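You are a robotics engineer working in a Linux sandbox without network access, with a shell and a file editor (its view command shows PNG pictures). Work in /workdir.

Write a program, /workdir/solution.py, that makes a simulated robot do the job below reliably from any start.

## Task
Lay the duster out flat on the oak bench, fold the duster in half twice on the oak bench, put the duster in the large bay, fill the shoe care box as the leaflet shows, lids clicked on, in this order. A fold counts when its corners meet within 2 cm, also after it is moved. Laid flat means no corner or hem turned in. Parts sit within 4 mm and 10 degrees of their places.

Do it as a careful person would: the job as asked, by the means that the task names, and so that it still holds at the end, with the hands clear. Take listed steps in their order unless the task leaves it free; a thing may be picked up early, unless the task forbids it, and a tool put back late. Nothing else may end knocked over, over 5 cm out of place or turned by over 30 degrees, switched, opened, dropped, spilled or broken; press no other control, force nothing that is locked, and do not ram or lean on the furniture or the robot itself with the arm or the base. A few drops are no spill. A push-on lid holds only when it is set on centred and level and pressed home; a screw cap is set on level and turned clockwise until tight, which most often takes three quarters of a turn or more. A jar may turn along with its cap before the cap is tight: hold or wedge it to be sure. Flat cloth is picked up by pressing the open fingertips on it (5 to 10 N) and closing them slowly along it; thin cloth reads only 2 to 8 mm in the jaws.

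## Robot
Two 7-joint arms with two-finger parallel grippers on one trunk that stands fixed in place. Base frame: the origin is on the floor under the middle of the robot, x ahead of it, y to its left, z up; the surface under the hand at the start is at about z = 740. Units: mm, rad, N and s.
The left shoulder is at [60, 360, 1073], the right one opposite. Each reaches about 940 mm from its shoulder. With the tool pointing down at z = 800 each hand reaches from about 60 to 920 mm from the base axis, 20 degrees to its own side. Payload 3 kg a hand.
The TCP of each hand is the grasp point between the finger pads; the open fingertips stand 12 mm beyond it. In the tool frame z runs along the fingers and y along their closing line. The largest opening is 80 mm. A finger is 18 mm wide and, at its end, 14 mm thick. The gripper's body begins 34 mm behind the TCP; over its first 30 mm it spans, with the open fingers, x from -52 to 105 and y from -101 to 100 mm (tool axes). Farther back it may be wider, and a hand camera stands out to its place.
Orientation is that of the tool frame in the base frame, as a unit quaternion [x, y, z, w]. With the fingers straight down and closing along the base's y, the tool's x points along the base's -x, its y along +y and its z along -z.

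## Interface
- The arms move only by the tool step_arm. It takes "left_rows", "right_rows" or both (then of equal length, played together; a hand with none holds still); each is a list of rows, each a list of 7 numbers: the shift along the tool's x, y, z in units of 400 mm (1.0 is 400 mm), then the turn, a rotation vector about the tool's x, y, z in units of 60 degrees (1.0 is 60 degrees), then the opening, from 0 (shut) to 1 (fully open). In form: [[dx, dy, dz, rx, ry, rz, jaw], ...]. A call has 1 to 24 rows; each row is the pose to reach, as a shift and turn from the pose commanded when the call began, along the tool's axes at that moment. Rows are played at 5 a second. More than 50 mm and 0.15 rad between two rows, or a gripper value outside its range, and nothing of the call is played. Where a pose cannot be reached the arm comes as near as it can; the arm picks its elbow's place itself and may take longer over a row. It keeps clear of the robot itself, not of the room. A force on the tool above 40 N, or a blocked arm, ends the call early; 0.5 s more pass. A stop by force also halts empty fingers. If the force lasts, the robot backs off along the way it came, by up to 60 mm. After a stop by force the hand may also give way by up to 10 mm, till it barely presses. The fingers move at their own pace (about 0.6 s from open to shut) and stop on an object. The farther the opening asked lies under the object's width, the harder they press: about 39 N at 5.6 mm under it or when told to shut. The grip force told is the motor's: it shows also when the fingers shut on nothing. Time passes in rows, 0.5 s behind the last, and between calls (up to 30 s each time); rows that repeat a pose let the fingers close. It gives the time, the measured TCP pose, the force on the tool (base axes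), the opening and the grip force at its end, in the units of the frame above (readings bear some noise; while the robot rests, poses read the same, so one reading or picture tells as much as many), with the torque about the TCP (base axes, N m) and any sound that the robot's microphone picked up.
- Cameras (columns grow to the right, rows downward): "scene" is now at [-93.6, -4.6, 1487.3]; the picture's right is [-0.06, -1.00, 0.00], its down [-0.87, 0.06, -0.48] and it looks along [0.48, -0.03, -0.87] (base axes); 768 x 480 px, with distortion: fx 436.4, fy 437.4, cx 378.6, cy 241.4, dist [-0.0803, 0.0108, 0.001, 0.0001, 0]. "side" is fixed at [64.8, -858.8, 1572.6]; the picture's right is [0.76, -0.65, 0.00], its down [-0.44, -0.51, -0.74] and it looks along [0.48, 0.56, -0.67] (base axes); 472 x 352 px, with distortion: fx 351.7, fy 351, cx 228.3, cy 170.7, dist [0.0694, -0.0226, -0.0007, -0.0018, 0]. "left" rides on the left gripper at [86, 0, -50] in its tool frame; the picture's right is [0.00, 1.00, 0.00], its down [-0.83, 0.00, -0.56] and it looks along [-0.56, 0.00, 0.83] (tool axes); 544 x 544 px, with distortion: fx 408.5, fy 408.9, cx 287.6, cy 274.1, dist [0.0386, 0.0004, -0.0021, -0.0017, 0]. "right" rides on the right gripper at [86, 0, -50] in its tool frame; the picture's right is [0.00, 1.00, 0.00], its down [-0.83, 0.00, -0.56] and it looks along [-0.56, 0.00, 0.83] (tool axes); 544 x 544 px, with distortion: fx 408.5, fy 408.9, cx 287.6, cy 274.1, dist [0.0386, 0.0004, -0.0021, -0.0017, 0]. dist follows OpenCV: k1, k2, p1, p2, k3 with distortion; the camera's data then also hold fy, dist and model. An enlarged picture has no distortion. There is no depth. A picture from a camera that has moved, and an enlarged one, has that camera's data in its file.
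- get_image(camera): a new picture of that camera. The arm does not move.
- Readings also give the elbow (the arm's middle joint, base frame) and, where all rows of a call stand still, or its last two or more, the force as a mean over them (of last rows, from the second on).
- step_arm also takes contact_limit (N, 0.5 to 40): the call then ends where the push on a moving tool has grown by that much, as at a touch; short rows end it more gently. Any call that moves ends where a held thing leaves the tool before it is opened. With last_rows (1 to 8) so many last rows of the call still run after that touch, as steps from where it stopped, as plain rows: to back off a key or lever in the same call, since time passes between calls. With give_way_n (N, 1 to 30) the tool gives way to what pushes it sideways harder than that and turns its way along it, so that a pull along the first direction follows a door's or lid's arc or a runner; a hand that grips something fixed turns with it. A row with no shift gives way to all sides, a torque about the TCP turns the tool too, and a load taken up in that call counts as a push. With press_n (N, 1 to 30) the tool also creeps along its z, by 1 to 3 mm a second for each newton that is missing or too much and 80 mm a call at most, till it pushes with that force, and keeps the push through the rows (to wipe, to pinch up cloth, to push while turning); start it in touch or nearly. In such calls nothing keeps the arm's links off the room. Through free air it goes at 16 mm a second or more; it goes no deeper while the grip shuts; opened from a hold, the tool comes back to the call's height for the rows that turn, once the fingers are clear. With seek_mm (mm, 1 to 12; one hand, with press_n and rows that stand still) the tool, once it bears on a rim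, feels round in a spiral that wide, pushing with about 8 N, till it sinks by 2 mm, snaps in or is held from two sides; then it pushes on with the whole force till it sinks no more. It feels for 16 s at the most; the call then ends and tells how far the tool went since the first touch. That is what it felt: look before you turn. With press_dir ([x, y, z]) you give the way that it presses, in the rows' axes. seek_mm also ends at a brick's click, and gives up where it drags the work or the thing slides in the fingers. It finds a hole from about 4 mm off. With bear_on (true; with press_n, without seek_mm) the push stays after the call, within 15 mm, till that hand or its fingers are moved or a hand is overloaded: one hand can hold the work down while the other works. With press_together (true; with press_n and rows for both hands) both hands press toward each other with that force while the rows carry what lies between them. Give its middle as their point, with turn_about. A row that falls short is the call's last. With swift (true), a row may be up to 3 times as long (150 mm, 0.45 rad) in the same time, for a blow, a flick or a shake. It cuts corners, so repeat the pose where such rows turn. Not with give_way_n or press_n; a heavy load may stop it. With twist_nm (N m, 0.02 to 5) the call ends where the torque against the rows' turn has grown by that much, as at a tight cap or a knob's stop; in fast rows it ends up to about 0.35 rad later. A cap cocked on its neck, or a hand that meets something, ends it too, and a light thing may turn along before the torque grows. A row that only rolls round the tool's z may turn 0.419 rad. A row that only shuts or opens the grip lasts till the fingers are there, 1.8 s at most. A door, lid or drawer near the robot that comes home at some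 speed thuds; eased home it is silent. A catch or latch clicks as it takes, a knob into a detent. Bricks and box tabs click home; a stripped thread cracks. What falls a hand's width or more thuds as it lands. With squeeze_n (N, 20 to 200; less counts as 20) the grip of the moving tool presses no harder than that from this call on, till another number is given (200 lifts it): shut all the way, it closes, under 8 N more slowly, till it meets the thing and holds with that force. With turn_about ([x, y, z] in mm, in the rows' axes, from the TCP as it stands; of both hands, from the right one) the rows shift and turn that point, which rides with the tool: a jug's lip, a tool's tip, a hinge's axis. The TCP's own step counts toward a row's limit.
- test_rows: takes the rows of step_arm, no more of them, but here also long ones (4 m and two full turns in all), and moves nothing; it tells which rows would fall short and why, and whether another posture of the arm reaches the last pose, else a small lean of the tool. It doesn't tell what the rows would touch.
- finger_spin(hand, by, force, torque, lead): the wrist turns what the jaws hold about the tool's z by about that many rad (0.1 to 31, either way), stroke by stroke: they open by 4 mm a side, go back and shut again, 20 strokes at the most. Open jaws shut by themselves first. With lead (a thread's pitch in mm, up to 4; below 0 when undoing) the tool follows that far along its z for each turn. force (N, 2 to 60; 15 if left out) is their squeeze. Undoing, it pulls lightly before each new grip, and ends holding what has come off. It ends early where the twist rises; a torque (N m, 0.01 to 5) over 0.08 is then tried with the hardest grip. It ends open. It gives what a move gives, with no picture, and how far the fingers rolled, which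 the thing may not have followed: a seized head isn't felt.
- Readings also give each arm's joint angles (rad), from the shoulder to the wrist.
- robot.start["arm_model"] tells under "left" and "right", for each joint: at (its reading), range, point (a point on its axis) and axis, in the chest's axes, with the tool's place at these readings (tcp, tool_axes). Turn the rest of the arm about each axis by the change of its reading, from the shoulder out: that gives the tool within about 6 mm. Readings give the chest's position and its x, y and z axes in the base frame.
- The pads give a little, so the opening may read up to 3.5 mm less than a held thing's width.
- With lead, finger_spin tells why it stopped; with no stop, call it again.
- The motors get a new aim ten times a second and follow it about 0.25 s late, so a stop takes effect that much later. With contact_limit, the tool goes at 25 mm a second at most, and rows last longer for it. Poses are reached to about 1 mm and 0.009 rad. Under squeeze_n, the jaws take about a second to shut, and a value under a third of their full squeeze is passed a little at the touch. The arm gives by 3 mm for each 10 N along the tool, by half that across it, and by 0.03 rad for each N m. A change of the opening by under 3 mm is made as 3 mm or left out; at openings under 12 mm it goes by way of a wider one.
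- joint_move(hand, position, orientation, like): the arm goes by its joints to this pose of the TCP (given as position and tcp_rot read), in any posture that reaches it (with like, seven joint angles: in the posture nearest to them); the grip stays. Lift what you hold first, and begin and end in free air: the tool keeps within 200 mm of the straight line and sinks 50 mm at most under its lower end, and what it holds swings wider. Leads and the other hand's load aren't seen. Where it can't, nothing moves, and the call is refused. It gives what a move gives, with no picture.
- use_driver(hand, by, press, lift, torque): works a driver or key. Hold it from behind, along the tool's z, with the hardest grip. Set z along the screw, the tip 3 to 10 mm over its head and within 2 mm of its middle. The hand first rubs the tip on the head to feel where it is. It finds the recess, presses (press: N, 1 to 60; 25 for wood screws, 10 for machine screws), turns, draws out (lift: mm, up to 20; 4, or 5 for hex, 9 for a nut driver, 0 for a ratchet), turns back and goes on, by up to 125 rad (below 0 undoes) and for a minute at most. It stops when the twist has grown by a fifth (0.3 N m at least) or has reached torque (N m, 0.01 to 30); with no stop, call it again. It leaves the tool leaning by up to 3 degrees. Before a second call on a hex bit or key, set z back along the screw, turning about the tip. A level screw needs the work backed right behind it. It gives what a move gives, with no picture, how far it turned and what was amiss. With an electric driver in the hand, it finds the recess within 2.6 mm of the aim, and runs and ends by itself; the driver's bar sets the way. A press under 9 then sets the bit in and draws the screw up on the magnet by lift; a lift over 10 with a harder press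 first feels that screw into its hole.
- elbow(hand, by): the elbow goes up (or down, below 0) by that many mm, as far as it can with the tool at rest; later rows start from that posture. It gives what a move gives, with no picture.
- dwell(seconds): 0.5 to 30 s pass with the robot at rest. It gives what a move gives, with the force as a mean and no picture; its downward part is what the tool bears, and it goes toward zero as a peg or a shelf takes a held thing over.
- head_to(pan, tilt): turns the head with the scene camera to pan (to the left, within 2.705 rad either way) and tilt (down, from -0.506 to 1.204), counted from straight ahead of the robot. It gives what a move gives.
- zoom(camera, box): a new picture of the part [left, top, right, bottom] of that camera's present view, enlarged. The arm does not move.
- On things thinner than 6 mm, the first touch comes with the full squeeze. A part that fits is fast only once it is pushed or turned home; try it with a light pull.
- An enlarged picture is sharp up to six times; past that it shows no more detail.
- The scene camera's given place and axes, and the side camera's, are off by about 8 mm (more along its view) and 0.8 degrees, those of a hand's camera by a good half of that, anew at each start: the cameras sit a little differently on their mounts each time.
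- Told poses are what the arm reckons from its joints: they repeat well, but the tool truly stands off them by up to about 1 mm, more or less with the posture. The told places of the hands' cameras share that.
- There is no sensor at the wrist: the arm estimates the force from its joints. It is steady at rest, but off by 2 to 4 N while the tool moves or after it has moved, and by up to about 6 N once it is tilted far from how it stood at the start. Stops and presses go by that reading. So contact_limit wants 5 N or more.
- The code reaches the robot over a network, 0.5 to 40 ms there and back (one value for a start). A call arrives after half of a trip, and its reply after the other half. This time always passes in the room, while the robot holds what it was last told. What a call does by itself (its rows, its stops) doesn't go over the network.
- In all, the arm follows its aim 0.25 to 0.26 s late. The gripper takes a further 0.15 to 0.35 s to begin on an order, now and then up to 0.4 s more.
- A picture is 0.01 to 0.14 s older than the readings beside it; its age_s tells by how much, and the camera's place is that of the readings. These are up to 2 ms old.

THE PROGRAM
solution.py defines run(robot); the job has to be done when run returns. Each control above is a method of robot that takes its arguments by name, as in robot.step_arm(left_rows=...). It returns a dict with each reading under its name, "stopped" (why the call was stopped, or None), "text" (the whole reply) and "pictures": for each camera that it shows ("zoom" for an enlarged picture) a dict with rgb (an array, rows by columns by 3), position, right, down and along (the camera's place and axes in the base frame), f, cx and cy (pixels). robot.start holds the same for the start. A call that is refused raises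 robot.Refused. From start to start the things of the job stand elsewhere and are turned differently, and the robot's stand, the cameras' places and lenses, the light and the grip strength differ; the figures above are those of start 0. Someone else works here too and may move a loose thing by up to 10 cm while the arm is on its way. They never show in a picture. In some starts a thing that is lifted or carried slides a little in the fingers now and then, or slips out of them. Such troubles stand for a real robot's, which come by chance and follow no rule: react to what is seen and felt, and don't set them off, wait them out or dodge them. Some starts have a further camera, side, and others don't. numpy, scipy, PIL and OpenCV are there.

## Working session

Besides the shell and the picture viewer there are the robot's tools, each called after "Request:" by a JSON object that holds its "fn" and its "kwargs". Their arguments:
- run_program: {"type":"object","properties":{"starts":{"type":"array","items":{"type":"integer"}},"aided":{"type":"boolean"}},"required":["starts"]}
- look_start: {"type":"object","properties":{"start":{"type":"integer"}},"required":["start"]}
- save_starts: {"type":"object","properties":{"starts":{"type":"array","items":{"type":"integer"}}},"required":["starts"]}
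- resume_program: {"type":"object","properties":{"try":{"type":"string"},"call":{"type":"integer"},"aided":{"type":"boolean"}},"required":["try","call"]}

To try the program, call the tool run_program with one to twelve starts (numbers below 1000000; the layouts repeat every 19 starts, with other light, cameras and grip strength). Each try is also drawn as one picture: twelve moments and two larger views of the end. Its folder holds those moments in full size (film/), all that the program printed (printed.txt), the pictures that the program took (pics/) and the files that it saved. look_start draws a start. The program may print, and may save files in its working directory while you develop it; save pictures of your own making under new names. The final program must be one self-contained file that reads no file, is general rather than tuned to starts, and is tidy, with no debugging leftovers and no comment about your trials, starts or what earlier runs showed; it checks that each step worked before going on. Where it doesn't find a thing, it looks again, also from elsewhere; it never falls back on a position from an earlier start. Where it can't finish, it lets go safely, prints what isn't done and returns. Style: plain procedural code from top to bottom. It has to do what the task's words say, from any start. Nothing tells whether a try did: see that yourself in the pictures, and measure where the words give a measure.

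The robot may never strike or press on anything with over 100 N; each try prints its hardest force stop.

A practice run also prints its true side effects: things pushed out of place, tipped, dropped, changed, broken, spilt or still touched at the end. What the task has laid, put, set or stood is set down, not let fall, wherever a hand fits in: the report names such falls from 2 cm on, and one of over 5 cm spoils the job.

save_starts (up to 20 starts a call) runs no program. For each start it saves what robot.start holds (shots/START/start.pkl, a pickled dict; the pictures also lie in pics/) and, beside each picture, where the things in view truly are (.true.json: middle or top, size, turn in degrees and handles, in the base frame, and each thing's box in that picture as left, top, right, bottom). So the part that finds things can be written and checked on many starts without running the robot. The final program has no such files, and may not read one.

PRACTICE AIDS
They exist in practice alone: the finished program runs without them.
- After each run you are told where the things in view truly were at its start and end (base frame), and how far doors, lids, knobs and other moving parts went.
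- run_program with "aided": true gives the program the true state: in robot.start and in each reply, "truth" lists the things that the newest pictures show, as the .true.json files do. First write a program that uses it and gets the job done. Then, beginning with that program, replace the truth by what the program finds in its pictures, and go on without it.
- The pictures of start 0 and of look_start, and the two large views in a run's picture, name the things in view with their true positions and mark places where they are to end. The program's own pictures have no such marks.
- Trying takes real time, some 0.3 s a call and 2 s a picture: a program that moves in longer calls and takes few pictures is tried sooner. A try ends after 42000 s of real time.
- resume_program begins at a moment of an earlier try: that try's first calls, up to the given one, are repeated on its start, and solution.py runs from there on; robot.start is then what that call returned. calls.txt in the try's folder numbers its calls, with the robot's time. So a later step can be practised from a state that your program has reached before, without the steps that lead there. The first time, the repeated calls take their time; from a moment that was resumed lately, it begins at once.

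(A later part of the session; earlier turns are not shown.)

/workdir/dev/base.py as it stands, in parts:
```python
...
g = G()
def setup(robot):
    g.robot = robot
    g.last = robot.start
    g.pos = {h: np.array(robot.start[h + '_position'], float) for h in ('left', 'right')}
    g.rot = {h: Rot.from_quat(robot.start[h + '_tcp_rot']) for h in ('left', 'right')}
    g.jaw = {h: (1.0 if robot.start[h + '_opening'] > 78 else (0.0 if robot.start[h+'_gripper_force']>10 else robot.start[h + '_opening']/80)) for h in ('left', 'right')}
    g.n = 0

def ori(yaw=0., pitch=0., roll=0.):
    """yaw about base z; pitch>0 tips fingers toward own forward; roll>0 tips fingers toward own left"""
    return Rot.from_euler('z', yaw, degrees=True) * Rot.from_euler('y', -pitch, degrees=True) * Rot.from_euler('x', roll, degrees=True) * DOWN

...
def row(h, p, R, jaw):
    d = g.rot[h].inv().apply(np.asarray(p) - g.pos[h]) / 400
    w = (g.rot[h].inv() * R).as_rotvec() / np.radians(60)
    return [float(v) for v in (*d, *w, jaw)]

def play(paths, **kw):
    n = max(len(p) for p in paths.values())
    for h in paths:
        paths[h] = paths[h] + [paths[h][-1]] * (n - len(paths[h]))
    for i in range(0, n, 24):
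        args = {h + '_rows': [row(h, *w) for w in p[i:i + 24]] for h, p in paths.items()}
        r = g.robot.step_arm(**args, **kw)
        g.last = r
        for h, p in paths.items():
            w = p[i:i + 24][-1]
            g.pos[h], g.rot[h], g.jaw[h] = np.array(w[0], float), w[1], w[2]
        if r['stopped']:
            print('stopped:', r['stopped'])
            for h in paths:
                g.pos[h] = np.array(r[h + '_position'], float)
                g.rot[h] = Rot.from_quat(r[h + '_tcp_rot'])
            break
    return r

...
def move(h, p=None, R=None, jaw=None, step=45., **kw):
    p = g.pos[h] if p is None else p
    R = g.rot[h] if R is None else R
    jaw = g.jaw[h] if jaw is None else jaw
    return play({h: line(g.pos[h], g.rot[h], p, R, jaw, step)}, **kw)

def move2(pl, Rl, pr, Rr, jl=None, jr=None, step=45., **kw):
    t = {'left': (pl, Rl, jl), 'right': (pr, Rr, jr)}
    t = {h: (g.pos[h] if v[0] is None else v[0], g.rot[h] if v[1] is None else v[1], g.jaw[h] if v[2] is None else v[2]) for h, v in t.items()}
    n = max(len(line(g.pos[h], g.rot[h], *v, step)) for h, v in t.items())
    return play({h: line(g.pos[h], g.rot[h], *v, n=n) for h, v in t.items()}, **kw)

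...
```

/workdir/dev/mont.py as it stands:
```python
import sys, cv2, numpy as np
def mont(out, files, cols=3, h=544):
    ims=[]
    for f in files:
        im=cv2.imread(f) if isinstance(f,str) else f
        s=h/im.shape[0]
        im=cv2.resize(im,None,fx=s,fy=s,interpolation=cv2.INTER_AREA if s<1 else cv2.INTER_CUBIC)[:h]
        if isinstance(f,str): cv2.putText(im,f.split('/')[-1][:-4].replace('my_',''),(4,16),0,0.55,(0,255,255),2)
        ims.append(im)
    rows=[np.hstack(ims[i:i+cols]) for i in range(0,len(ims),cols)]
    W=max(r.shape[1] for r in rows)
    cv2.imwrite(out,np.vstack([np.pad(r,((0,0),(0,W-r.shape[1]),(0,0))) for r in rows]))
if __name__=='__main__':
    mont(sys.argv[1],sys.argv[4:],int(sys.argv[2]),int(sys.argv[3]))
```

Request:
{"fn": "run_program", "kwargs": {"starts": [0], "aided": true}}

```text
start 0: the program ran to its end; ended at 36 s after 31 calls; force stops 1, the hardest at 45 N; side effects: sc cloth is still touched; picture: runs/003_start0/film.png
truly, at the start (base frame, mm): duster middle [439.0, -38.0, 758.0], its own corners [[504.0, -127.0, 757.0], [449.0, -74.0, 741.0], [364.0, -21.0, 741.0], [402.0, -136.0, 746.0]], 27% lying open; oak bench top [645.0, -62.0, 740.0], turned -90.0 degrees; large bay top [488.0, -406.0, 748.0], turned -96.0 degrees; shoe care box middle [550.0, -412.0, 758.0], turned -96.0 degrees; polish tin middle [471.0, 247.0, 755.0], turned -94.0 degrees; polish tin middle [482.0, 397.0, 755.0], turned -94.0 degrees; polish tin middle [476.0, 322.0, 755.0], turned -94.0 degrees; polish dauber middle [692.0, 326.0, 790.0], turned -94.0 degrees; polish dauber middle [697.0, 386.0, 790.0], turned -94.0 degrees; shining brush middle [631.0, 270.0, 763.0], turned -94.0 degrees; polish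 lid middle [561.0, 316.0, 750.0], turned -94.0 degrees; polish lid middle [555.0, 241.0, 750.0], turned -94.0 degrees; polish lid middle [567.0, 390.0, 750.0], turned -94.0 degrees; polish tray middle [576.0, 315.0, 756.0], turned -94.0 degrees; shoe care leaflet middle [775.0, -62.0, 873.0], turned -90.0 degrees
truly, at the end (base frame, mm): duster middle [435.0, -52.0, 1013.0], its own corners [[494.0, -47.0, 943.0], [438.0, -5.0, 831.0], [457.0, -74.0, 948.0], [436.0, -67.0, 1200.0]], 15% lying open; oak bench top [645.0, -62.0, 740.0], turned -90.0 degrees; large bay top [488.0, -406.0, 748.0], turned -96.0 degrees; shoe care box middle [550.0, -412.0, 758.0], turned -96.0 degrees; polish tin middle [471.0, 247.0, 755.0], turned -94.0 degrees; polish tin middle [482.0, 397.0, 755.0], turned -94.0 degrees; polish tin middle [476.0, 322.0, 755.0], turned -94.0 degrees; polish dauber middle [692.0, 326.0, 790.0], turned -94.0 degrees; polish dauber middle [697.0, 386.0, 790.0], turned -94.0 degrees; shining brush middle [631.0, 270.0, 763.0], turned -94.0 degrees; polish lid middle [561.0, 316.0, 750.0], turned -94.0 degrees; polish lid middle [555.0, 241.0, 750.0], turned -94.0 degrees; polish lid middle [567.0, 390.0, 750.0], turned -94.0 degrees; polish tray middle [576.0, 315.0, 756.0], turned -94.0 degrees; yellow t-shirt middle [742.0, 549.0, 772.0], its own corners (two of the hem, then the upper outer ends) [[821.0, 553.0, 741.0], [749.0, 545.0, 741.0], [693.0, 648.0, 741.0], [796.0, 472.0, 741.0]], the middle of its top edge [658.0, 572.0, 745.0], 20% lying open
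 1386.0]
right_position: [411.0, -122.6, 754.7]
right_tcp_rot: [0.001, 0.995, 0.004, 0.098]
right_contact_force: [0.6, -1.6, 4.1]
right_moment: [0.11, 0.18, 0.2]
right_opening: 43.7
right_gripper_force: 0.1
right_joint angles: [0.525, 0.447, -0.096, 2.508, -1.372, 0.037, 1.812]
right_elbow: [246.2, -261.1, 1323.0]
right joints allow a turn about the tool's z of: [2.443, -5.411]
chest position: [-0.3, -0.2, 1072.9]
chest axes: [[1.0, 0.0, 0.0001], [0.0, 1.0, 0.0001], [-0.0001, -0.0001, 1.0]]
head pan, tilt: [-0.061, 0.799]
stops so far: 1, the hardest at 45 N
stopped in row 1 (right hand): the force on the tool changed by as much as was asked; the commanded pose now lies on the row's line, as far along as the tool got
time: 28.7
left_position: [528.9, 276.1, 1028.6]
left_tcp_rot: [-0.002, 1.0, -0.001, -0.027]
left_contact_force: [1.2, -0.5, 0.0]
left_mean force: [1.35, -0.59, -0.07]
left_moment: [-0.13, 0.01, 0.11]
left_opening: 79.9
left_gripper_force: 0.1
left_joint angles: [1.321, -0.305, -1.103, 2.32, -0.3, 1.037, 0.41]
left_elbow: [117.0, 436.1, 1386.0]
right_position: [411.2, -122.4, 754.8]
right_tcp_rot: [0.0, 0.995, 0.002, 0.103]
right_contact_force: [2.0, 0.4, 7.7]
right_mean force: [0.82, -0.69, 7.29]
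right_moment: [0.03, 0.18, -0.03]
right_opening: 2.5
right_gripper_force: 13.0
right_joint angles: [0.545, 0.447, -0.112, 2.503, -1.4, 0.037, 1.845]
right_elbow: [244.9, -259.1, 1321.9]
right joints allow a turn about the tool's z of: [2.443, -5.411]
chest position: [-0.3, -0.0, 1072.9]
chest axes: [[1.0, 0.0, 0.0001], [0.0, 1.0, -0.0001], [-0.0001, 0.0001, 1.0]]
head pan, tilt: [-0.061, 0.799]
stops so far: 1, the hardest at 45 N
real 214.76042675971985
t=30.2 right pos=[408.1, -118.8, 848.4] F=[0.9, -2.1, -1.3] open=2.3 grip=12.4 stop=None
[{'name': 'duster', 'centre': [434.0, -43.0, 766.0], 'corners': [[342.0, 16.0, 748.0], [377.0, -125.0, 836.0], [512.0, -125.0, 754.0], [436.0, 56.0, 744.0]], 'top_z': 847.0, 'own_corners': [[512.0, -125.0, 754.0], [450.0, -76.0, 741.0], [362.0, -22.0, 741.0], [391.0, -128.0, 833.0]], 'lies_open': 0.29}]
t=33.4 right pos=[453.5, -58.6, 1218.4] F=[0.8, -1.7, -0.8] open=2.3 grip=12.8 stop=None
[{'name': 'duster', 'centre': [435.0, -52.0, 1013.0], 'corners': [[353.0, -55.0, 929.0], [486.0, -125.0, 940.0], [493.0, -47.0, 943.0], [392.0, 14.0, 881.0]], 'top_z': 1215.0, 'own_corners': [[493.0, -47.0, 943.0], [438.0, -5.0, 831.0], [457.0, -74.0, 948.0], [436.0, -67.0, 1200.0]], 'lies_open': 0.15}]
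real 292.4689030647278
```

```bash
cd /workdir; d=runs/003_start0; cat $d/calls.txt | tr '\n' ';'; head -30 $d/printed.txt; python3 dev/mont.py tmp/a.png 3 500 $d/my_{tin,lid,brush,dauber,box,box1,box2,tray0,c0}.png;  python3 dev/mont.py tmp/b.png 2 480 $d/my_{leaf,leaf2,s1,s2}.png; python3 dev/mont.py tmp/c.png 4 400 $d/my_{c1,c2,c3,s3}.png
```

```text
1 1.2 s head_to;2 4.0 s step_arm;3 4.0 s get_image;4 4.1 s zoom;5 4.1 s zoom;6 4.1 s get_image;7 4.2 s zoom;8 4.2 s zoom;9 4.2 s zoom;10 4.2 s zoom;11 4.3 s get_image;12 4.3 s zoom;13 5.8 s step_arm;14 5.8 s get_image;15 8.0 s step_arm;16 8.0 s get_image;17 10.7 s step_arm;18 10.7 s get_image;19 12.8 s step_arm;20 12.8 s get_image;21 13.8 s step_arm;22 13.8 s get_image;23 28.7 s step_arm;24 28.7 s get_image;25 30.2 s step_arm;26 30.2 s get_image;27 30.3 s get_image;28 33.4 s step_arm;29 35.9 s dwell;30 35.9 s get_image;31 35.9 s get_image;real 43.611759662628174
[[ 504. -127.  757.]
 [ 449.  -74.  741.]
 [ 364.  -21.  741.]
 [ 402. -136.  746.]]
stopped: stopped in row 7 (right hand): the force on the tool passed its limit at 45 N (the readings are from after the stop); the commanded pose is now the measured one
stopped: stopped in row 1 (right hand): the force on the tool changed by as much as was asked; the commanded pose now lies on the row's line, as far along as the tool got
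t=13.8 right pos=[411.0, -122.6, 754.7] F=[0.6, -1.6, 4.1] open=43.7 grip=0.1 stop=stopped in row 1 (right hand): the force on the tool changed by as much as was asked; the commanded pose now lies on the row's line, as far along as the tool got
time: 13.8
left_position: [528.9, 276.0, 1028.6]
left_tcp_rot: [-0.002, 1.0, -0.001, -0.027]
left_contact_force: [1.2, -0.7, -0.2]
left_moment: [-0.08, 0.02, 0.13]
left_opening: 79.9
left_gripper_force: 0.0
left_joint angles: [1.321, -0.305, -1.103, 2.32, -0.3, 1.037, 0.41]
left_elbow: [117.0, 436.1, 1386.0]
right_position: [411.0, -122.6, 754.7]
right_tcp_rot: [0.001, 0.995, 0.004, 0.098]
right_contact_force: [0.6, -1.6, 4.1]
right_moment: [0.11, 0.18, 0.2]
right_opening: 43.7
right_gripper_force: 0.1
right_joint angles: [0.525, 0.447, -0.096, 2.508, -1.372, 0.037, 1.812]
right_elbow: [246.2, -261.1, 1323.0]
right joints allow a turn about the tool's z of: [2.443, -5.411]
chest position: [-0.3, -0.2, 1072.9]
chest axes: [[1.0, 0.0, 0.0001], [0.0, 1.0, 0.0001], [-0.0001, -0.0001, 1.0]]
head pan, tilt: [-0.061, 0.799]
stops so far: 1, the hardest at 45 N
```

View /workdir/tmp/a.png

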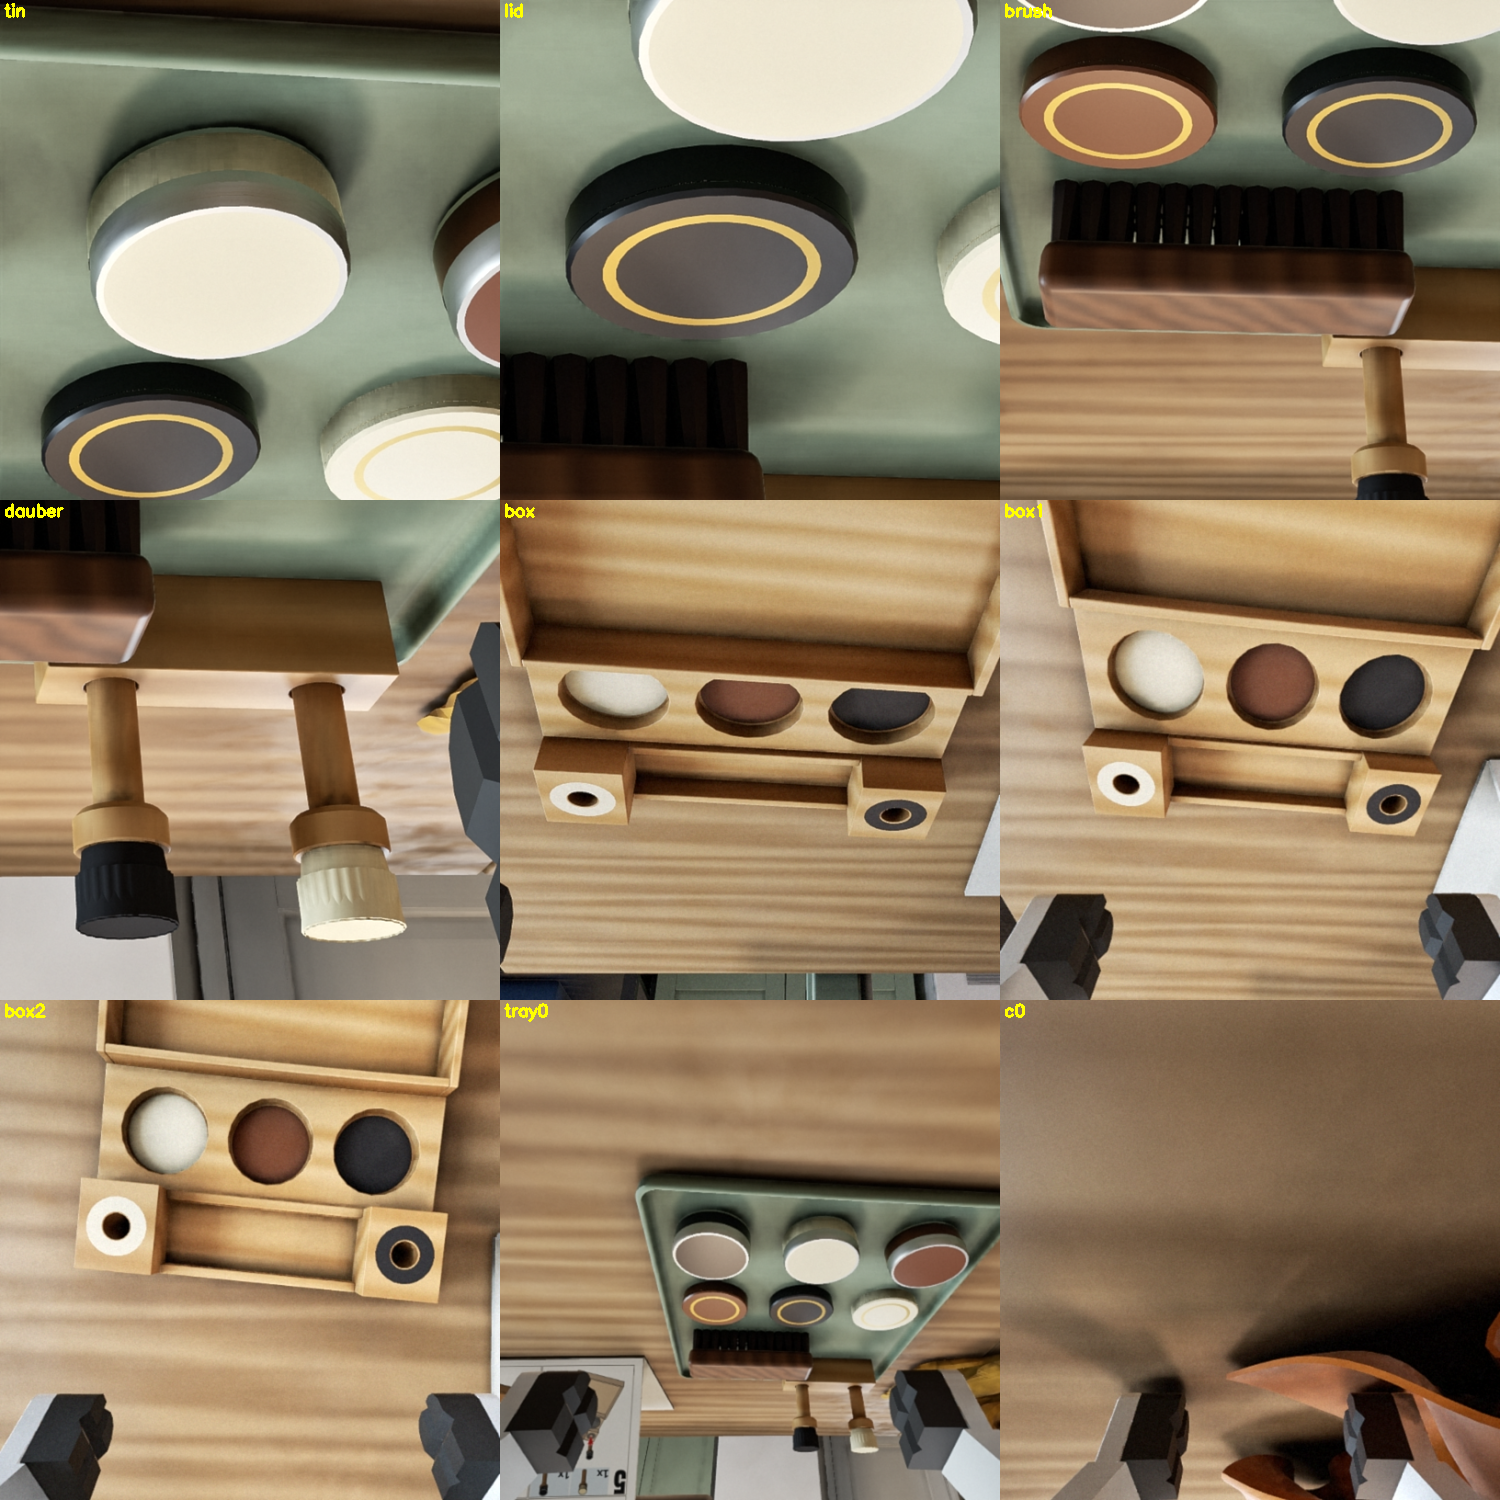

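View /workdir/tmp/b.png

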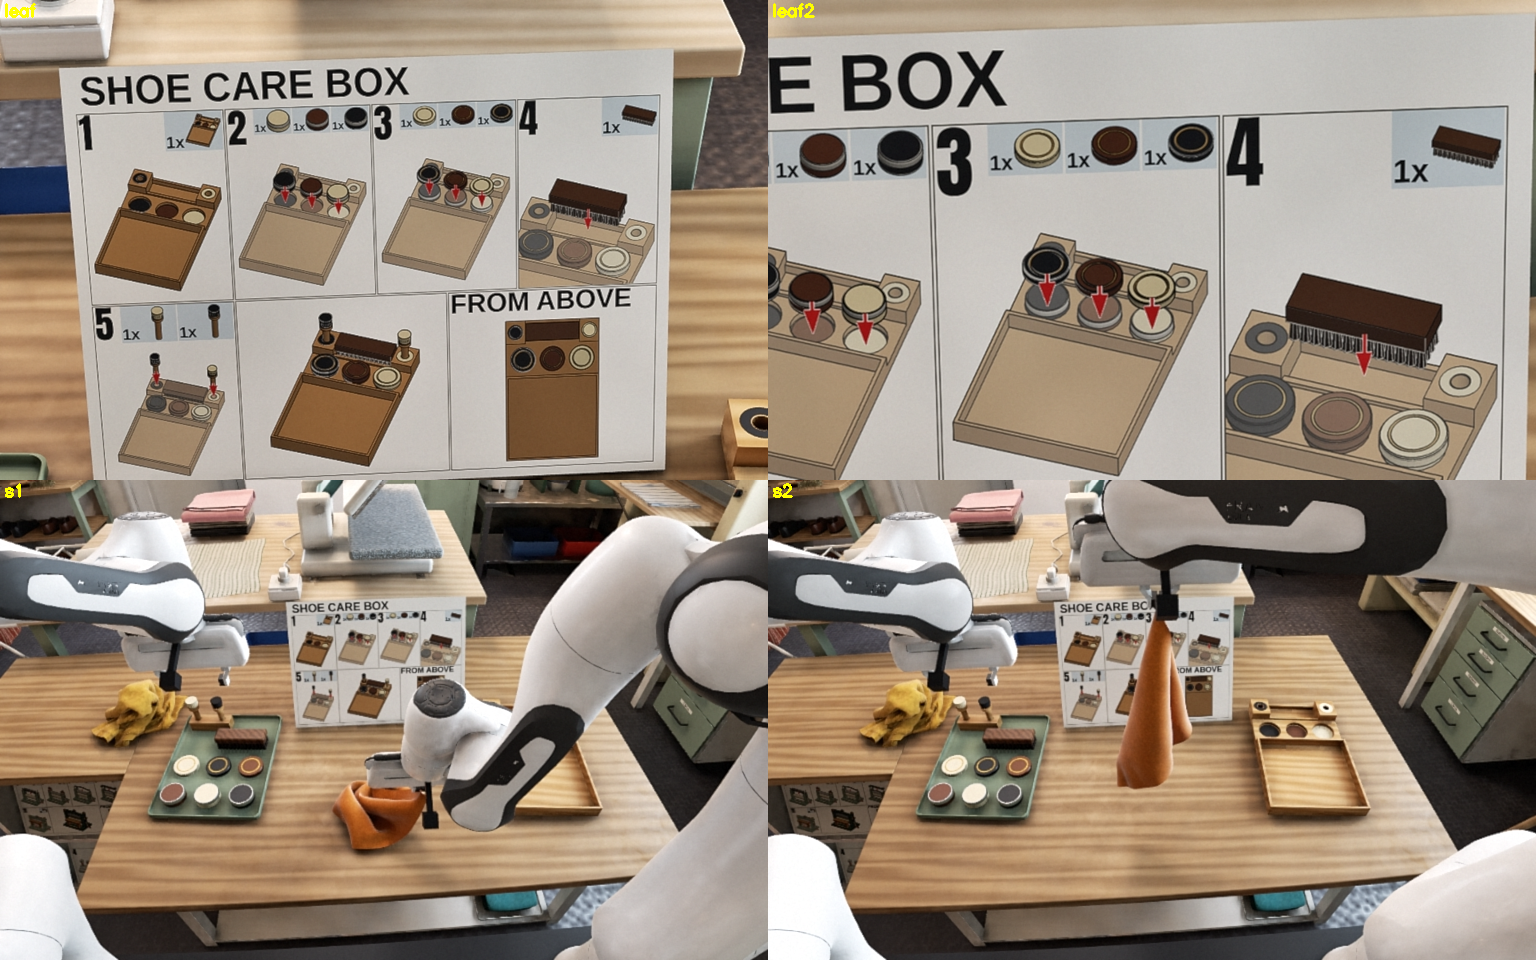

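View /workdir/tmp/c.png

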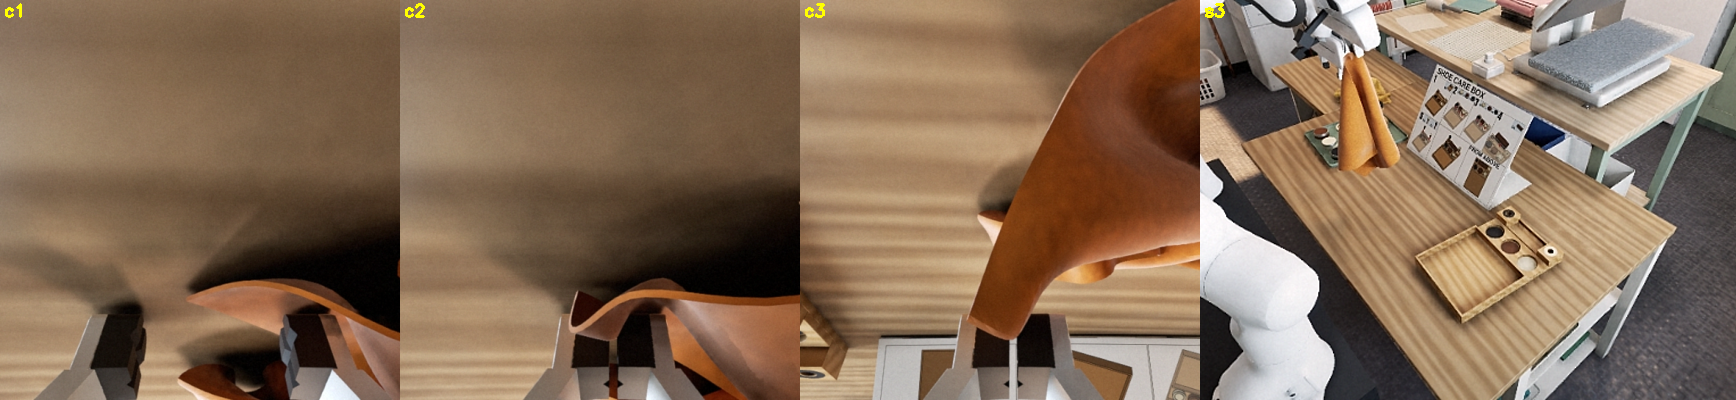

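```bash
cd /workdir; python3 - <<'E'
import re
s=open('dev/base.py').read()
s=s.replace("""        if r['stopped']:
            print('stopped:', r['stopped'])
            for h in paths:
                g.pos[h] = np.array(r[h + '_position'], float)
                g.rot[h] = Rot.from_quat(r[h + '_tcp_rot'])
            break
""","""        extra = [l for l in r['text'].split('\\n') if not l.startswith(('left_', 'right_', 'time', 'chest', 'head', 'left joints', 'right joints', 'stops so far'))]
        if extra: print('  NOTE', r['time'], extra)
        for h in paths:
            dp = np.linalg.norm(g.pos[h] - r[h + '_position']); dr = (g.rot[h].inv() * Rot.from_quat(r[h + '_tcp_rot'])).magnitude()
            if r['stopped'] or dp > 4 or dr > 0.03 or 'press_n' in kw or 'short' in r['text']:
                if not r['stopped']: print('  resync', h, round(dp, 1), round(dr, 3))
                g.pos[h] = np.array(r[h + '_position'], float)
                g.rot[h] = Rot.from_quat(r[h + '_tcp_rot'])
        if r['stopped']:
            break
""")
open('dev/base.py','w').write(s)
E
cat > dev/e3.py <<'E'
def test(h, pts, R):
    rows=[row(h, p, R, 1.0) for p in pts]
    r = g.robot.test_rows(**{h+'_rows': rows})
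    return r
def run(robot):
    setup(robot)
    t0=time.time()
    print('T0', t0)
    r = move2([480, 360, 1050], ori(), [480, -360, 1050], ori())
    r=test('right', [[400,-400,930]], ori(0,10)); print(r['text'], list(r))
    r=test('left', [[330,300,860]], ori(0,20)); print(r['text'])
    for pitch in (0,-20):
      for y in (-450,-300,-150,0,150):
        for xs in ((500,450,400,350,300,250),(650,700,750,800,850,900)):
            r=test('right', [[xs[0],y,900]]+[[x,y,755] for x in xs], ori(0,pitch)); print(pitch,y,xs,'\n   ',r['text'])
    print('real', time.time()-t0)
    r = move('right', [400,-400,930], ori(0,10)); print(r['text'])
    r = move('right', [450,-250,1000], ori()); print(r['text'])
    r = move('right', [320,-250,790], ori()); print(r['text'])
    print('T1', time.time())
E
cat dev/base.py dev/e3.py > solution.py
```

```text
(no output)
```

Request:
{"fn": "run_program", "kwargs": {"starts": [0,1,2,3], "aided": true}}

```text
start 0: the program ran to its end; ended at 7 s after 26 calls; force stops 0; side effects: none; picture: runs/004_start0/film.png
truly, at the start (base frame, mm): duster middle [439.0, -38.0, 758.0], its own corners [[504.0, -127.0, 757.0], [449.0, -74.0, 741.0], [364.0, -21.0, 741.0], [402.0, -136.0, 746.0]], 27% lying open; oak bench top [645.0, -62.0, 740.0], turned -90.0 degrees; large bay top [488.0, -406.0, 748.0], turned -96.0 degrees; shoe care box middle [550.0, -412.0, 758.0], turned -96.0 degrees; polish tin middle [471.0, 247.0, 755.0], turned -94.0 degrees; polish tin middle [482.0, 397.0, 755.0], turned -94.0 degrees; polish tin middle [476.0, 322.0, 755.0], turned -94.0 degrees; polish dauber middle [692.0, 326.0, 790.0], turned -94.0 degrees; polish dauber middle [697.0, 386.0, 790.0], turned -94.0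 degrees; shining brush middle [631.0, 270.0, 763.0], turned -94.0 degrees; polish lid middle [561.0, 316.0, 750.0], turned -94.0 degrees; polish lid middle [555.0, 241.0, 750.0], turned -94.0 degrees; polish lid middle [567.0, 390.0, 750.0], turned -94.0 degrees; polish tray middle [576.0, 315.0, 756.0], turned -94.0 degrees; shoe care leaflet middle [775.0, -62.0, 873.0], turned -90.0 degrees
truly, at the end (base frame, mm): duster middle [439.0, -38.0, 758.0], its own corners [[504.0, -127.0, 757.0], [449.0, -74.0, 741.0], [364.0, -21.0, 741.0], [402.0, -136.0, 746.0]], 27% lying open; oak bench top [645.0, -62.0, 740.0], turned -90.0 degrees; large bay top [488.0, -406.0, 748.0], turned -96.0 degrees; shoe care box middle [550.0, -412.0, 758.0], turned -96.0 degrees; polish tin middle [471.0, 247.0, 755.0], turned -94.0 degrees; polish tin middle [482.0, 397.0, 755.0], turned -94.0 degrees; polish tin middle [476.0, 322.0, 755.0], turned -94.0 degrees; polish dauber middle [692.0, 326.0, 790.0], turned -94.0 degrees; polish dauber middle [697.0, 386.0, 790.0], turned -94.0 degrees; shining brush middle [631.0, 270.0, 763.0], turned -94.0 degrees; polish lid middle [561.0, 316.0, 750.0], turned -94.0 degrees; polish lid middle [555.0, 241.0, 750.0], turned -94.0 degrees; polish lid middle [567.0, 390.0, 750.0], turned -94.0 degrees; polish tray middle [576.0, 315.0, 756.0], turned -94.0 degrees; yellow t-shirt middle [742.0, 549.0, 772.0], its own corners (two of the hem, then the upper outer ends) [[821.0, 553.0, 741.0], [749.0, 545.0, 741.0], [693.0, 648.0, 741.0], [796.0, 472.0, 741.0]], the middle of its top edge [658.0, 572.0, 745.0], 20% lying open
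 26.536972045898438
time: 3.4
left_position: [480.1, 359.6, 1050.0]
left_tcp_rot: [0.0, 1.0, 0.0, 0.0]
left_contact_force: [3.0, -0.7, 0.1]
left_moment: [0.01, 0.27, -0.14]
left_opening: 79.9
left_gripper_force: 0.2
left_joint angles: [0.127, -0.365, -0.12, 2.51, -0.052, 0.993, 0.042]
left_elbow: [25.7, 374.1, 1396.9]
right_position: [399.8, -400.1, 930.3]
right_tcp_rot: [-0.002, 0.996, -0.001, 0.087]
right_contact_force: [1.9, -0.9, -0.2]
right_moment: [-0.12, 0.12, 0.12]
right_opening: 79.9
right_gripper_force: 0.1
right_joint angles: [-0.04, -0.445, -0.106, 3.0, -0.054, 0.412, -0.096]
right_elbow: [-1.9, -366.1, 1394.0]
right joints allow a turn about the tool's z of: [2.967, -4.363]
chest position: [-0.2, -0.1, 1072.9]
chest axes: [[1.0, -0.0001, -0.0001], [0.0001, 1.0, 0.0], [0.0001, 0.0, 1.0]]
head pan, tilt: [-0.065, 1.065]
time: 4.7
left_position: [479.9, 359.5, 1050.2]
left_tcp_rot: [0.0, 1.0, 0.0, 0.0]
left_contact_force: [2.4, -1.5, -0.3]
left_moment: [0.14, 0.36, 0.0]
left_opening: 79.9
left_gripper_force: 0.0
left_joint angles: [0.127, -0.365, -0.12, 2.512, -0.052, 0.993, 0.042]
left_elbow: [25.0, 374.1, 1397.0]
right_position: [449.6, -250.1, 1000.1]
right_tcp_rot: [0.002, 1.0, -0.004, 0.002]
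right_contact_force: [1.4, -2.7, -1.0]
right_moment: [0.02, -0.12, 0.06]
right_opening: 79.9
right_gripper_force: 0.1
right_joint angles: [0.138, -0.339, 0.141, 2.627, 0.052, 0.85, 0.241]
right_elbow: [31.2, -351.9, 1398.0]
right joints allow a turn about the tool's z of: [2.618, -4.712]
chest position: [-0.3, -0.4, 1072.9]
chest axes: [[1.0, 0.0, 0.0001], [0.0, 1.0, 0.0003], [-0.0001, -0.0003, 1.0]]
head pan, tilt: [-0.065, 1.065]
time: 7.1
left_position: [480.1, 359.6, 1050.1]
left_tcp_rot: [0.0, 1.0, 0.0, 0.0]
left_contact_force: [2.2, -1.7, 0.1]
left_moment: [-0.03, 0.27, 0.02]
left_opening: 79.9
left_gripper_force: 0.0
left_joint angles: [0.127, -0.365, -0.12, 2.51, -0.052, 0.993, 0.042]
left_elbow: [25.9, 373.9, 1396.9]
right_position: [319.5, -250.5, 790.2]
right_tcp_rot: [0.001, 1.0, -0.002, -0.002]
right_contact_force: [-0.9, -0.8, -1.0]
right_moment: [-0.15, -0.12, -0.1]
right_opening: 79.9
right_gripper_force: 0.1
right_joint angles: [-0.007, 0.103, 0.213, 3.012, -0.656, 0.04, 0.862]
right_elbow: [173.0, -343.1, 1379.0]
right joints allow a turn about the tool's z of: [1.396, -2.443]
chest position: [-0.2, -0.2, 1072.9]
chest axes: [[1.0, 0.0, 0.0], [0.0, 1.0, 0.0001], [0.0, -0.0001, 1.0]]
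head pan, tilt: [-0.065, 1.065]
T1 1798474388.0150096

start 1: the program ran to its end; ended at 8 s after 26 calls; force stops 0; side effects: none; picture: runs/004_start1/film.png
truly, at the start (base frame, mm): duster middle [539.0, -138.0, 758.0], its own corners [[604.0, -227.0, 757.0], [549.0, -174.0, 741.0], [464.0, -121.0, 741.0], [502.0, -236.0, 746.0]], 27% lying open; oak bench top [745.0, -162.0, 740.0], turned -90.0 degrees; large bay top [546.0, -499.0, 748.0], turned -82.0 degrees; shoe care box middle [608.0, -490.0, 758.0], turned -82.0 degrees; polish tin middle [563.0, 116.0, 755.0], turned -91.0 degrees; polish tin middle [564.0, 266.0, 755.0], turned -91.0 degrees; polish tin middle [564.0, 191.0, 755.0], turned -91.0 degrees; polish dauber middle [779.0, 209.0, 790.0], turned -91.0 degrees; polish dauber middle [779.0, 269.0, 790.0], turned -91.0 degrees; shining brush middle [721.0, 149.0, 763.0], turned -91.0 degrees; polish lid middle [649.0, 190.0, 750.0], turned -91.0 degrees; polish lid middle [648.0, 115.0, 750.0], turned -91.0 degrees; polish lid middle [649.0, 265.0, 750.0], turned -91.0 degrees; polish tray middle [664.0, 190.0, 756.0], turned -91.0 degrees
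truly, at the end (base frame, mm): duster middle [539.0, -138.0, 758.0], its own corners [[604.0, -227.0, 757.0], [549.0, -174.0, 741.0], [464.0, -121.0, 741.0], [502.0, -236.0, 746.0]], 27% lying open; oak bench top [745.0, -162.0, 740.0], turned -90.0 degrees; large bay top [546.0, -499.0, 748.0], turned -82.0 degrees; shoe care box middle [608.0, -490.0, 758.0], turned -82.0 degrees; polish tin middle [563.0, 116.0, 755.0], turned -91.0 degrees; polish tin middle [564.0, 266.0, 755.0], turned -91.0 degrees; polish tin middle [564.0, 191.0, 755.0], turned -91.0 degrees; polish dauber middle [779.0, 209.0, 790.0], turned -91.0 degrees; polish dauber middle [779.0, 269.0, 790.0], turned -91.0 degrees; shining brush middle [721.0, 149.0, 763.0], turned -91.0 degrees; polish lid middle [649.0, 190.0, 750.0], turned -91.0 degrees; polish lid middle [648.0, 115.0, 750.0], turned -91.0 degrees; polish lid middle [649.0, 265.0, 750.0], turned -91.0 degrees; polish tray middle [664.0, 190.0, 756.0], turned -91.0 degrees
.3434157371521
time: 4.5
left_position: [480.6, 360.2, 1049.7]
left_tcp_rot: [-0.001, 1.0, 0.0, 0.0]
left_contact_force: [0.7, -0.9, -0.6]
left_moment: [0.12, 0.04, 0.07]
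left_opening: 80.0
left_gripper_force: 0.1
left_joint angles: [0.302, -0.375, -0.29, 2.508, -0.126, 0.998, 0.101]
left_elbow: [27.0, 394.9, 1396.0]
right_position: [399.0, -400.5, 930.6]
right_tcp_rot: [0.0, 0.996, 0.0, 0.088]
right_contact_force: [0.5, -0.5, 0.6]
right_moment: [-0.13, 0.16, 0.29]
right_opening: 80.0
right_gripper_force: 0.1
right_joint angles: [-0.07, -0.447, -0.066, 3.002, -0.01, 0.412, -0.124]
right_elbow: [-3.0, -361.2, 1394.0]
right joints allow a turn about the tool's z of: [2.967, -4.363]
chest position: [0.0, 0.1, 1072.9]
chest axes: [[1.0, -0.0001, 0.0], [0.0001, 1.0, 0.0], [0.0, 0.0, 1.0]]
head pan, tilt: [-0.197, 0.883]
time: 5.8
left_position: [480.2, 360.1, 1050.2]
left_tcp_rot: [-0.001, 1.0, 0.0, 0.0]
left_contact_force: [0.3, -1.7, 0.0]
left_moment: [0.37, 0.14, 0.06]
left_opening: 80.0
left_gripper_force: 0.1
left_joint angles: [0.302, -0.377, -0.288, 2.508, -0.126, 0.998, 0.101]
left_elbow: [26.0, 395.0, 1396.0]
right_position: [449.1, -249.7, 1000.4]
right_tcp_rot: [0.001, 1.0, -0.001, -0.001]
right_contact_force: [2.1, -0.8, 0.6]
right_moment: [-0.2, 0.3, 0.07]
right_opening: 80.0
right_gripper_force: 0.1
right_joint angles: [0.096, -0.34, 0.183, 2.627, 0.079, 0.855, 0.218]
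right_elbow: [28.9, -348.0, 1398.0]
right joints allow a turn about the tool's z of: [2.618, -4.712]
chest position: [-0.1, -0.2, 1072.9]
chest axes: [[1.0, 0.0001, 0.0001], [-0.0001, 1.0, 0.0003], [-0.0001, -0.0003, 1.0]]
head pan, tilt: [-0.197, 0.883]
time: 8.0
left_position: [480.3, 359.9, 1049.9]
left_tcp_rot: [-0.001, 1.0, 0.0, 0.0]
left_contact_force: [0.1, -1.1, 0.2]
left_moment: [0.25, 0.22, 0.09]
left_opening: 80.0
left_gripper_force: 0.1
left_joint angles: [0.302, -0.377, -0.288, 2.51, -0.126, 0.998, 0.101]
left_elbow: [26.0, 395.0, 1396.0]
right_position: [319.6, -249.6, 790.5]
right_tcp_rot: [0.001, 1.0, 0.0, 0.0]
right_contact_force: [0.3, -1.0, 0.3]
right_moment: [-0.05, 0.11, 0.15]
right_opening: 80.0
right_gripper_force: 0.0
right_joint angles: [-0.014, 0.103, 0.216, 3.012, -0.67, 0.035, 0.873]
right_elbow: [173.0, -344.1, 1378.8]
right joints allow a turn about the tool's z of: [1.396, -2.443]
chest position: [0.0, -0.0, 1072.9]
chest axes: [[1.0, -0.0001, -0.0001], [0.0001, 1.0, 0.0001], [0.0001, -0.0001, 1.0]]
head pan, tilt: [-0.197, 0.883]
T1 1798474392.3313546

start 2: the program ran to its end; ended at 10 s after 26 calls; force stops 0; side effects: none; picture: runs/004_start2/film.png
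truly, at the start (base frame, mm): duster middle [539.0, 62.0, 758.0], its own corners [[604.0, -27.0, 757.0], [549.0, 26.0, 741.0], [464.0, 79.0, 741.0], [502.0, -36.0, 746.0]], 27% lying open; oak bench top [745.0, 38.0, 740.0], turned -90.0 degrees; large bay top [617.0, -260.0, 748.0], turned -98.0 degrees; shoe care box middle [679.0, -268.0, 758.0], turned -98.0 degrees; polish tin middle [560.0, 293.0, 755.0], turned -90.0 degrees; polish tin middle [560.0, 443.0, 755.0], turned -90.0 degrees; polish tin middle [560.0, 368.0, 755.0], turned -90.0 degrees; polish dauber middle [775.0, 388.0, 790.0], turned -90.0 degrees; polish dauber middle [775.0, 448.0, 790.0], turned -90.0 degrees; shining brush middle [718.0, 328.0, 763.0], turned -90.0 degrees; polish lid middle [645.0, 368.0, 750.0], turned -90.0 degrees; polish lid middle [645.0, 293.0, 750.0], turned -90.0 degrees; polish lid middle [645.0, 443.0, 750.0], turned -90.0 degrees; shoe care leaflet middle [875.0, 38.0, 873.0], turned -90.0 degrees
truly, at the end (base frame, mm): duster middle [539.0, 62.0, 758.0], its own corners [[604.0, -27.0, 757.0], [549.0, 26.0, 741.0], [464.0, 79.0, 741.0], [502.0, -36.0, 746.0]], 27% lying open; oak bench top [745.0, 38.0, 740.0], turned -90.0 degrees; large bay top [617.0, -260.0, 748.0], turned -98.0 degrees; shoe care box middle [679.0, -268.0, 758.0], turned -98.0 degrees; polish tin middle [560.0, 293.0, 755.0], turned -90.0 degrees; polish tin middle [560.0, 443.0, 755.0], turned -90.0 degrees; polish tin middle [560.0, 368.0, 755.0], turned -90.0 degrees; polish dauber middle [775.0, 388.0, 790.0], turned -90.0 degrees; polish dauber middle [775.0, 448.0, 790.0], turned -90.0 degrees; shining brush middle [718.0, 328.0, 763.0], turned -90.0 degrees; polish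 lid middle [645.0, 368.0, 750.0], turned -90.0 degrees; polish lid middle [645.0, 293.0, 750.0], turned -90.0 degrees; polish lid middle [645.0, 443.0, 750.0], turned -90.0 degrees; polish tray middle [660.0, 368.0, 756.0], turned -90.0 degrees
 pose from here)
real 33.81544828414917
time: 4.8
left_position: [479.7, 360.8, 1049.9]
left_tcp_rot: [0.0, 1.0, 0.0, 0.001]
left_contact_force: [-1.3, -0.1, 0.3]
left_moment: [-0.1, -0.17, -0.02]
left_opening: 80.0
left_gripper_force: 0.1
left_joint angles: [-0.449, -0.398, 0.428, 2.508, 0.19, 1.005, -0.154]
left_elbow: [27.0, 305.9, 1393.0]
right_position: [399.4, -399.4, 929.6]
right_tcp_rot: [-0.002, 0.996, 0.001, 0.086]
right_contact_force: [-0.3, 0.4, 1.2]
right_moment: [0.14, 0.0, -0.08]
right_opening: 80.0
right_gripper_force: 0.1
right_joint angles: [0.021, -0.445, -0.188, 2.998, -0.127, 0.414, -0.047]
right_elbow: [-2.1, -376.8, 1393.1]
right joints allow a turn about the tool's z of: [2.967, -4.363]
chest position: [-0.3, -0.1, 1072.9]
chest axes: [[1.0, 0.0, 0.0002], [0.0, 1.0, 0.0], [-0.0002, 0.0, 1.0]]
head pan, tilt: [0.052, 0.855]
time: 6.9
left_position: [480.0, 360.8, 1049.8]
left_tcp_rot: [0.0, 1.0, 0.0, 0.001]
left_contact_force: [-1.8, 1.0, -0.2]
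left_moment: [-0.11, -0.27, 0.11]
left_opening: 80.0
left_gripper_force: 0.1
left_joint angles: [-0.449, -0.398, 0.428, 2.508, 0.19, 1.005, -0.154]
left_elbow: [27.0, 305.9, 1393.0]
right_position: [449.9, -251.2, 1000.1]
right_tcp_rot: [-0.002, 1.0, 0.001, 0.0]
right_contact_force: [0.0, 1.0, -0.3]
right_moment: [0.06, 0.0, -0.05]
right_opening: 80.0
right_gripper_force: 0.1
right_joint angles: [0.22, -0.337, 0.052, 2.628, 0.026, 0.848, 0.25]
right_elbow: [33.0, -362.0, 1397.9]
right joints allow a turn about the tool's z of: [1.92, -4.712]
chest position: [0.0, -0.1, 1072.9]
chest axes: [[1.0, 0.0, -0.0001], [0.0, 1.0, 0.0], [0.0001, 0.0, 1.0]]
head pan, tilt: [0.052, 0.855]
time: 10.1
left_position: [480.2, 361.0, 1049.6]
left_tcp_rot: [0.0, 1.0, 0.0, 0.001]
left_contact_force: [-1.3, 1.2, -0.6]
left_moment: [-0.28, -0.17, 0.02]
left_opening: 80.0
left_gripper_force: 0.0
left_joint angles: [-0.449, -0.396, 0.428, 2.508, 0.19, 1.005, -0.154]
left_elbow: [27.0, 305.9, 1393.0]
right_position: [319.9, -249.9, 789.9]
right_tcp_rot: [-0.002, 1.0, 0.002, 0.001]
right_contact_force: [-0.6, -1.4, 3.0]
right_moment: [0.2, -0.04, 0.15]
right_opening: 80.0
right_gripper_force: 0.1
right_joint angles: [0.014, 0.108, 0.185, 3.011, -0.674, 0.028, 0.867]
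right_elbow: [175.0, -343.0, 1377.9]
right joints allow a turn about the tool's z of: [1.396, -2.618]
chest position: [-0.1, -0.1, 1072.9]
chest axes: [[1.0, 0.0, 0.0], [0.0, 1.0, 0.0], [0.0, 0.0, 1.0]]
head pan, tilt: [0.052, 0.855]
T1 1798474407.8417234

start 3: the program ran to its end; ended at 9 s after 26 calls; force stops 0; side effects: none; picture: runs/004_start3/film.png
truly, at the start (base frame, mm): duster middle [539.0, -38.0, 758.0], its own corners [[604.0, -127.0, 757.0], [549.0, -74.0, 741.0], [464.0, -21.0, 741.0], [502.0, -136.0, 746.0]], 27% lying open; oak bench top [745.0, -62.0, 740.0], turned -90.0 degrees; large bay top [568.0, -354.0, 748.0], turned -105.0 degrees; shoe care box middle [629.0, -370.0, 758.0], turned -105.0 degrees; polish tin middle [574.0, 218.0, 755.0], turned -91.0 degrees; polish tin middle [576.0, 368.0, 755.0], turned -91.0 degrees; polish tin middle [575.0, 293.0, 755.0], turned -91.0 degrees; polish dauber middle [790.0, 310.0, 790.0], turned -91.0 degrees; polish dauber middle [791.0, 370.0, 790.0], turned -91.0 degrees; shining brush middle [733.0, 251.0, 763.0], turned -91.0 degrees; polish lid middle [660.0, 292.0, 750.0], turned -91.0 degrees; polish lid middle [659.0, 217.0, 750.0], turned -91.0 degrees; polish lid middle [661.0, 367.0, 750.0], turned -91.0 degrees; polish tray middle [675.0, 292.0, 756.0], turned -91.0 degrees; shoe care leaflet middle [875.0, -62.0, 873.0], turned -90.0 degrees
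truly, at the end (base frame, mm): duster middle [539.0, -38.0, 758.0], its own corners [[604.0, -127.0, 757.0], [549.0, -74.0, 741.0], [464.0, -21.0, 741.0], [502.0, -136.0, 746.0]], 27% lying open; oak bench top [745.0, -62.0, 740.0], turned -90.0 degrees; large bay top [568.0, -354.0, 748.0], turned -105.0 degrees; shoe care box middle [629.0, -370.0, 758.0], turned -105.0 degrees; polish tin middle [574.0, 218.0, 755.0], turned -91.0 degrees; polish tin middle [576.0, 368.0, 755.0], turned -91.0 degrees; polish tin middle [575.0, 293.0, 755.0], turned -91.0 degrees; polish dauber middle [790.0, 310.0, 790.0], turned -91.0 degrees; polish dauber middle [791.0, 370.0, 790.0], turned -91.0 degrees; shining brush middle [733.0, 251.0, 763.0], turned -91.0 degrees; polish lid middle [660.0, 292.0, 750.0], turned -91.0 degrees; polish lid middle [659.0, 217.0, 750.0], turned -91.0 degrees; polish lid middle [661.0, 367.0, 750.0], turned -91.0 degrees; polish tray middle [675.0, 292.0, 756.0], turned -91.0 degrees
ture reaches the last pose from here)
real 29.863274097442627
time: 4.2
left_position: [480.6, 359.6, 1050.1]
left_tcp_rot: [0.0, 1.0, 0.0, 0.0]
left_contact_force: [-0.3, -0.8, -0.8]
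left_moment: [0.2, 0.05, 0.11]
left_opening: 80.0
left_gripper_force: 0.0
left_joint angles: [0.068, -0.36, -0.065, 2.508, -0.028, 0.993, 0.023]
left_elbow: [26.1, 367.9, 1398.0]
right_position: [399.9, -399.5, 930.6]
right_tcp_rot: [-0.002, 0.996, -0.002, 0.086]
right_contact_force: [-0.2, -0.1, 1.9]
right_moment: [-0.02, 0.09, 0.21]
right_opening: 80.0
right_gripper_force: 0.0
right_joint angles: [-0.024, -0.445, -0.126, 3.0, -0.084, 0.414, -0.073]
right_elbow: [-2.9, -369.2, 1393.0]
right joints allow a turn about the tool's z of: [2.967, -4.363]
chest position: [0.0, 0.1, 1073.1]
chest axes: [[1.0, -0.0001, 0.0], [0.0001, 1.0, 0.0], [0.0, 0.0, 1.0]]
head pan, tilt: [-0.145, 0.883]
time: 6.3
left_position: [480.9, 359.2, 1050.1]
left_tcp_rot: [0.0, 1.0, 0.0, 0.0]
left_contact_force: [0.5, -0.6, -0.8]
left_moment: [0.22, 0.1, 0.21]
left_opening: 80.0
left_gripper_force: 0.1
left_joint angles: [0.07, -0.36, -0.065, 2.508, -0.028, 0.993, 0.024]
left_elbow: [26.1, 367.9, 1398.0]
right_position: [449.9, -250.8, 1000.5]
right_tcp_rot: [0.0, 1.0, -0.001, 0.0]
right_contact_force: [-0.1, -2.1, -0.5]
right_moment: [0.12, 0.11, -0.05]
right_opening: 80.0
right_gripper_force: 0.0
right_joint angles: [0.164, -0.339, 0.11, 2.627, 0.045, 0.852, 0.237]
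right_elbow: [31.0, -355.2, 1397.9]
right joints allow a turn about the tool's z of: [2.618, -4.712]
chest position: [0.0, 0.1, 1073.1]
chest axes: [[1.0, 0.0, 0.0], [0.0, 1.0, 0.0], [0.0, 0.0, 1.0]]
head pan, tilt: [-0.145, 0.883]
time: 9.4
left_position: [480.9, 359.3, 1050.0]
left_tcp_rot: [0.0, 1.0, 0.0, 0.0]
left_contact_force: [0.1, -0.6, -0.3]
left_moment: [0.26, -0.11, 0.11]
left_opening: 80.0
left_gripper_force: 0.1
left_joint angles: [0.07, -0.36, -0.065, 2.508, -0.028, 0.993, 0.024]
left_elbow: [26.1, 367.9, 1398.0]
right_position: [319.7, -250.8, 790.2]
right_tcp_rot: [0.0, 1.0, -0.001, 0.001]
right_contact_force: [0.5, -1.1, -0.6]
right_moment: [0.08, 0.11, 0.09]
right_opening: 80.0
right_gripper_force: 0.0
right_joint angles: [-0.04, 0.108, 0.225, 3.005, -0.726, 0.04, 0.911]
right_elbow: [174.0, -346.3, 1379.0]
right joints allow a turn about the tool's z of: [1.396, -2.269]
chest position: [0.0, 0.1, 1073.1]
chest axes: [[1.0, 0.0, 0.0], [0.0, 1.0, 0.0], [0.0, 0.0, 1.0]]
head pan, tilt: [-0.145, 0.883]
T1 1798474401.1473897
```

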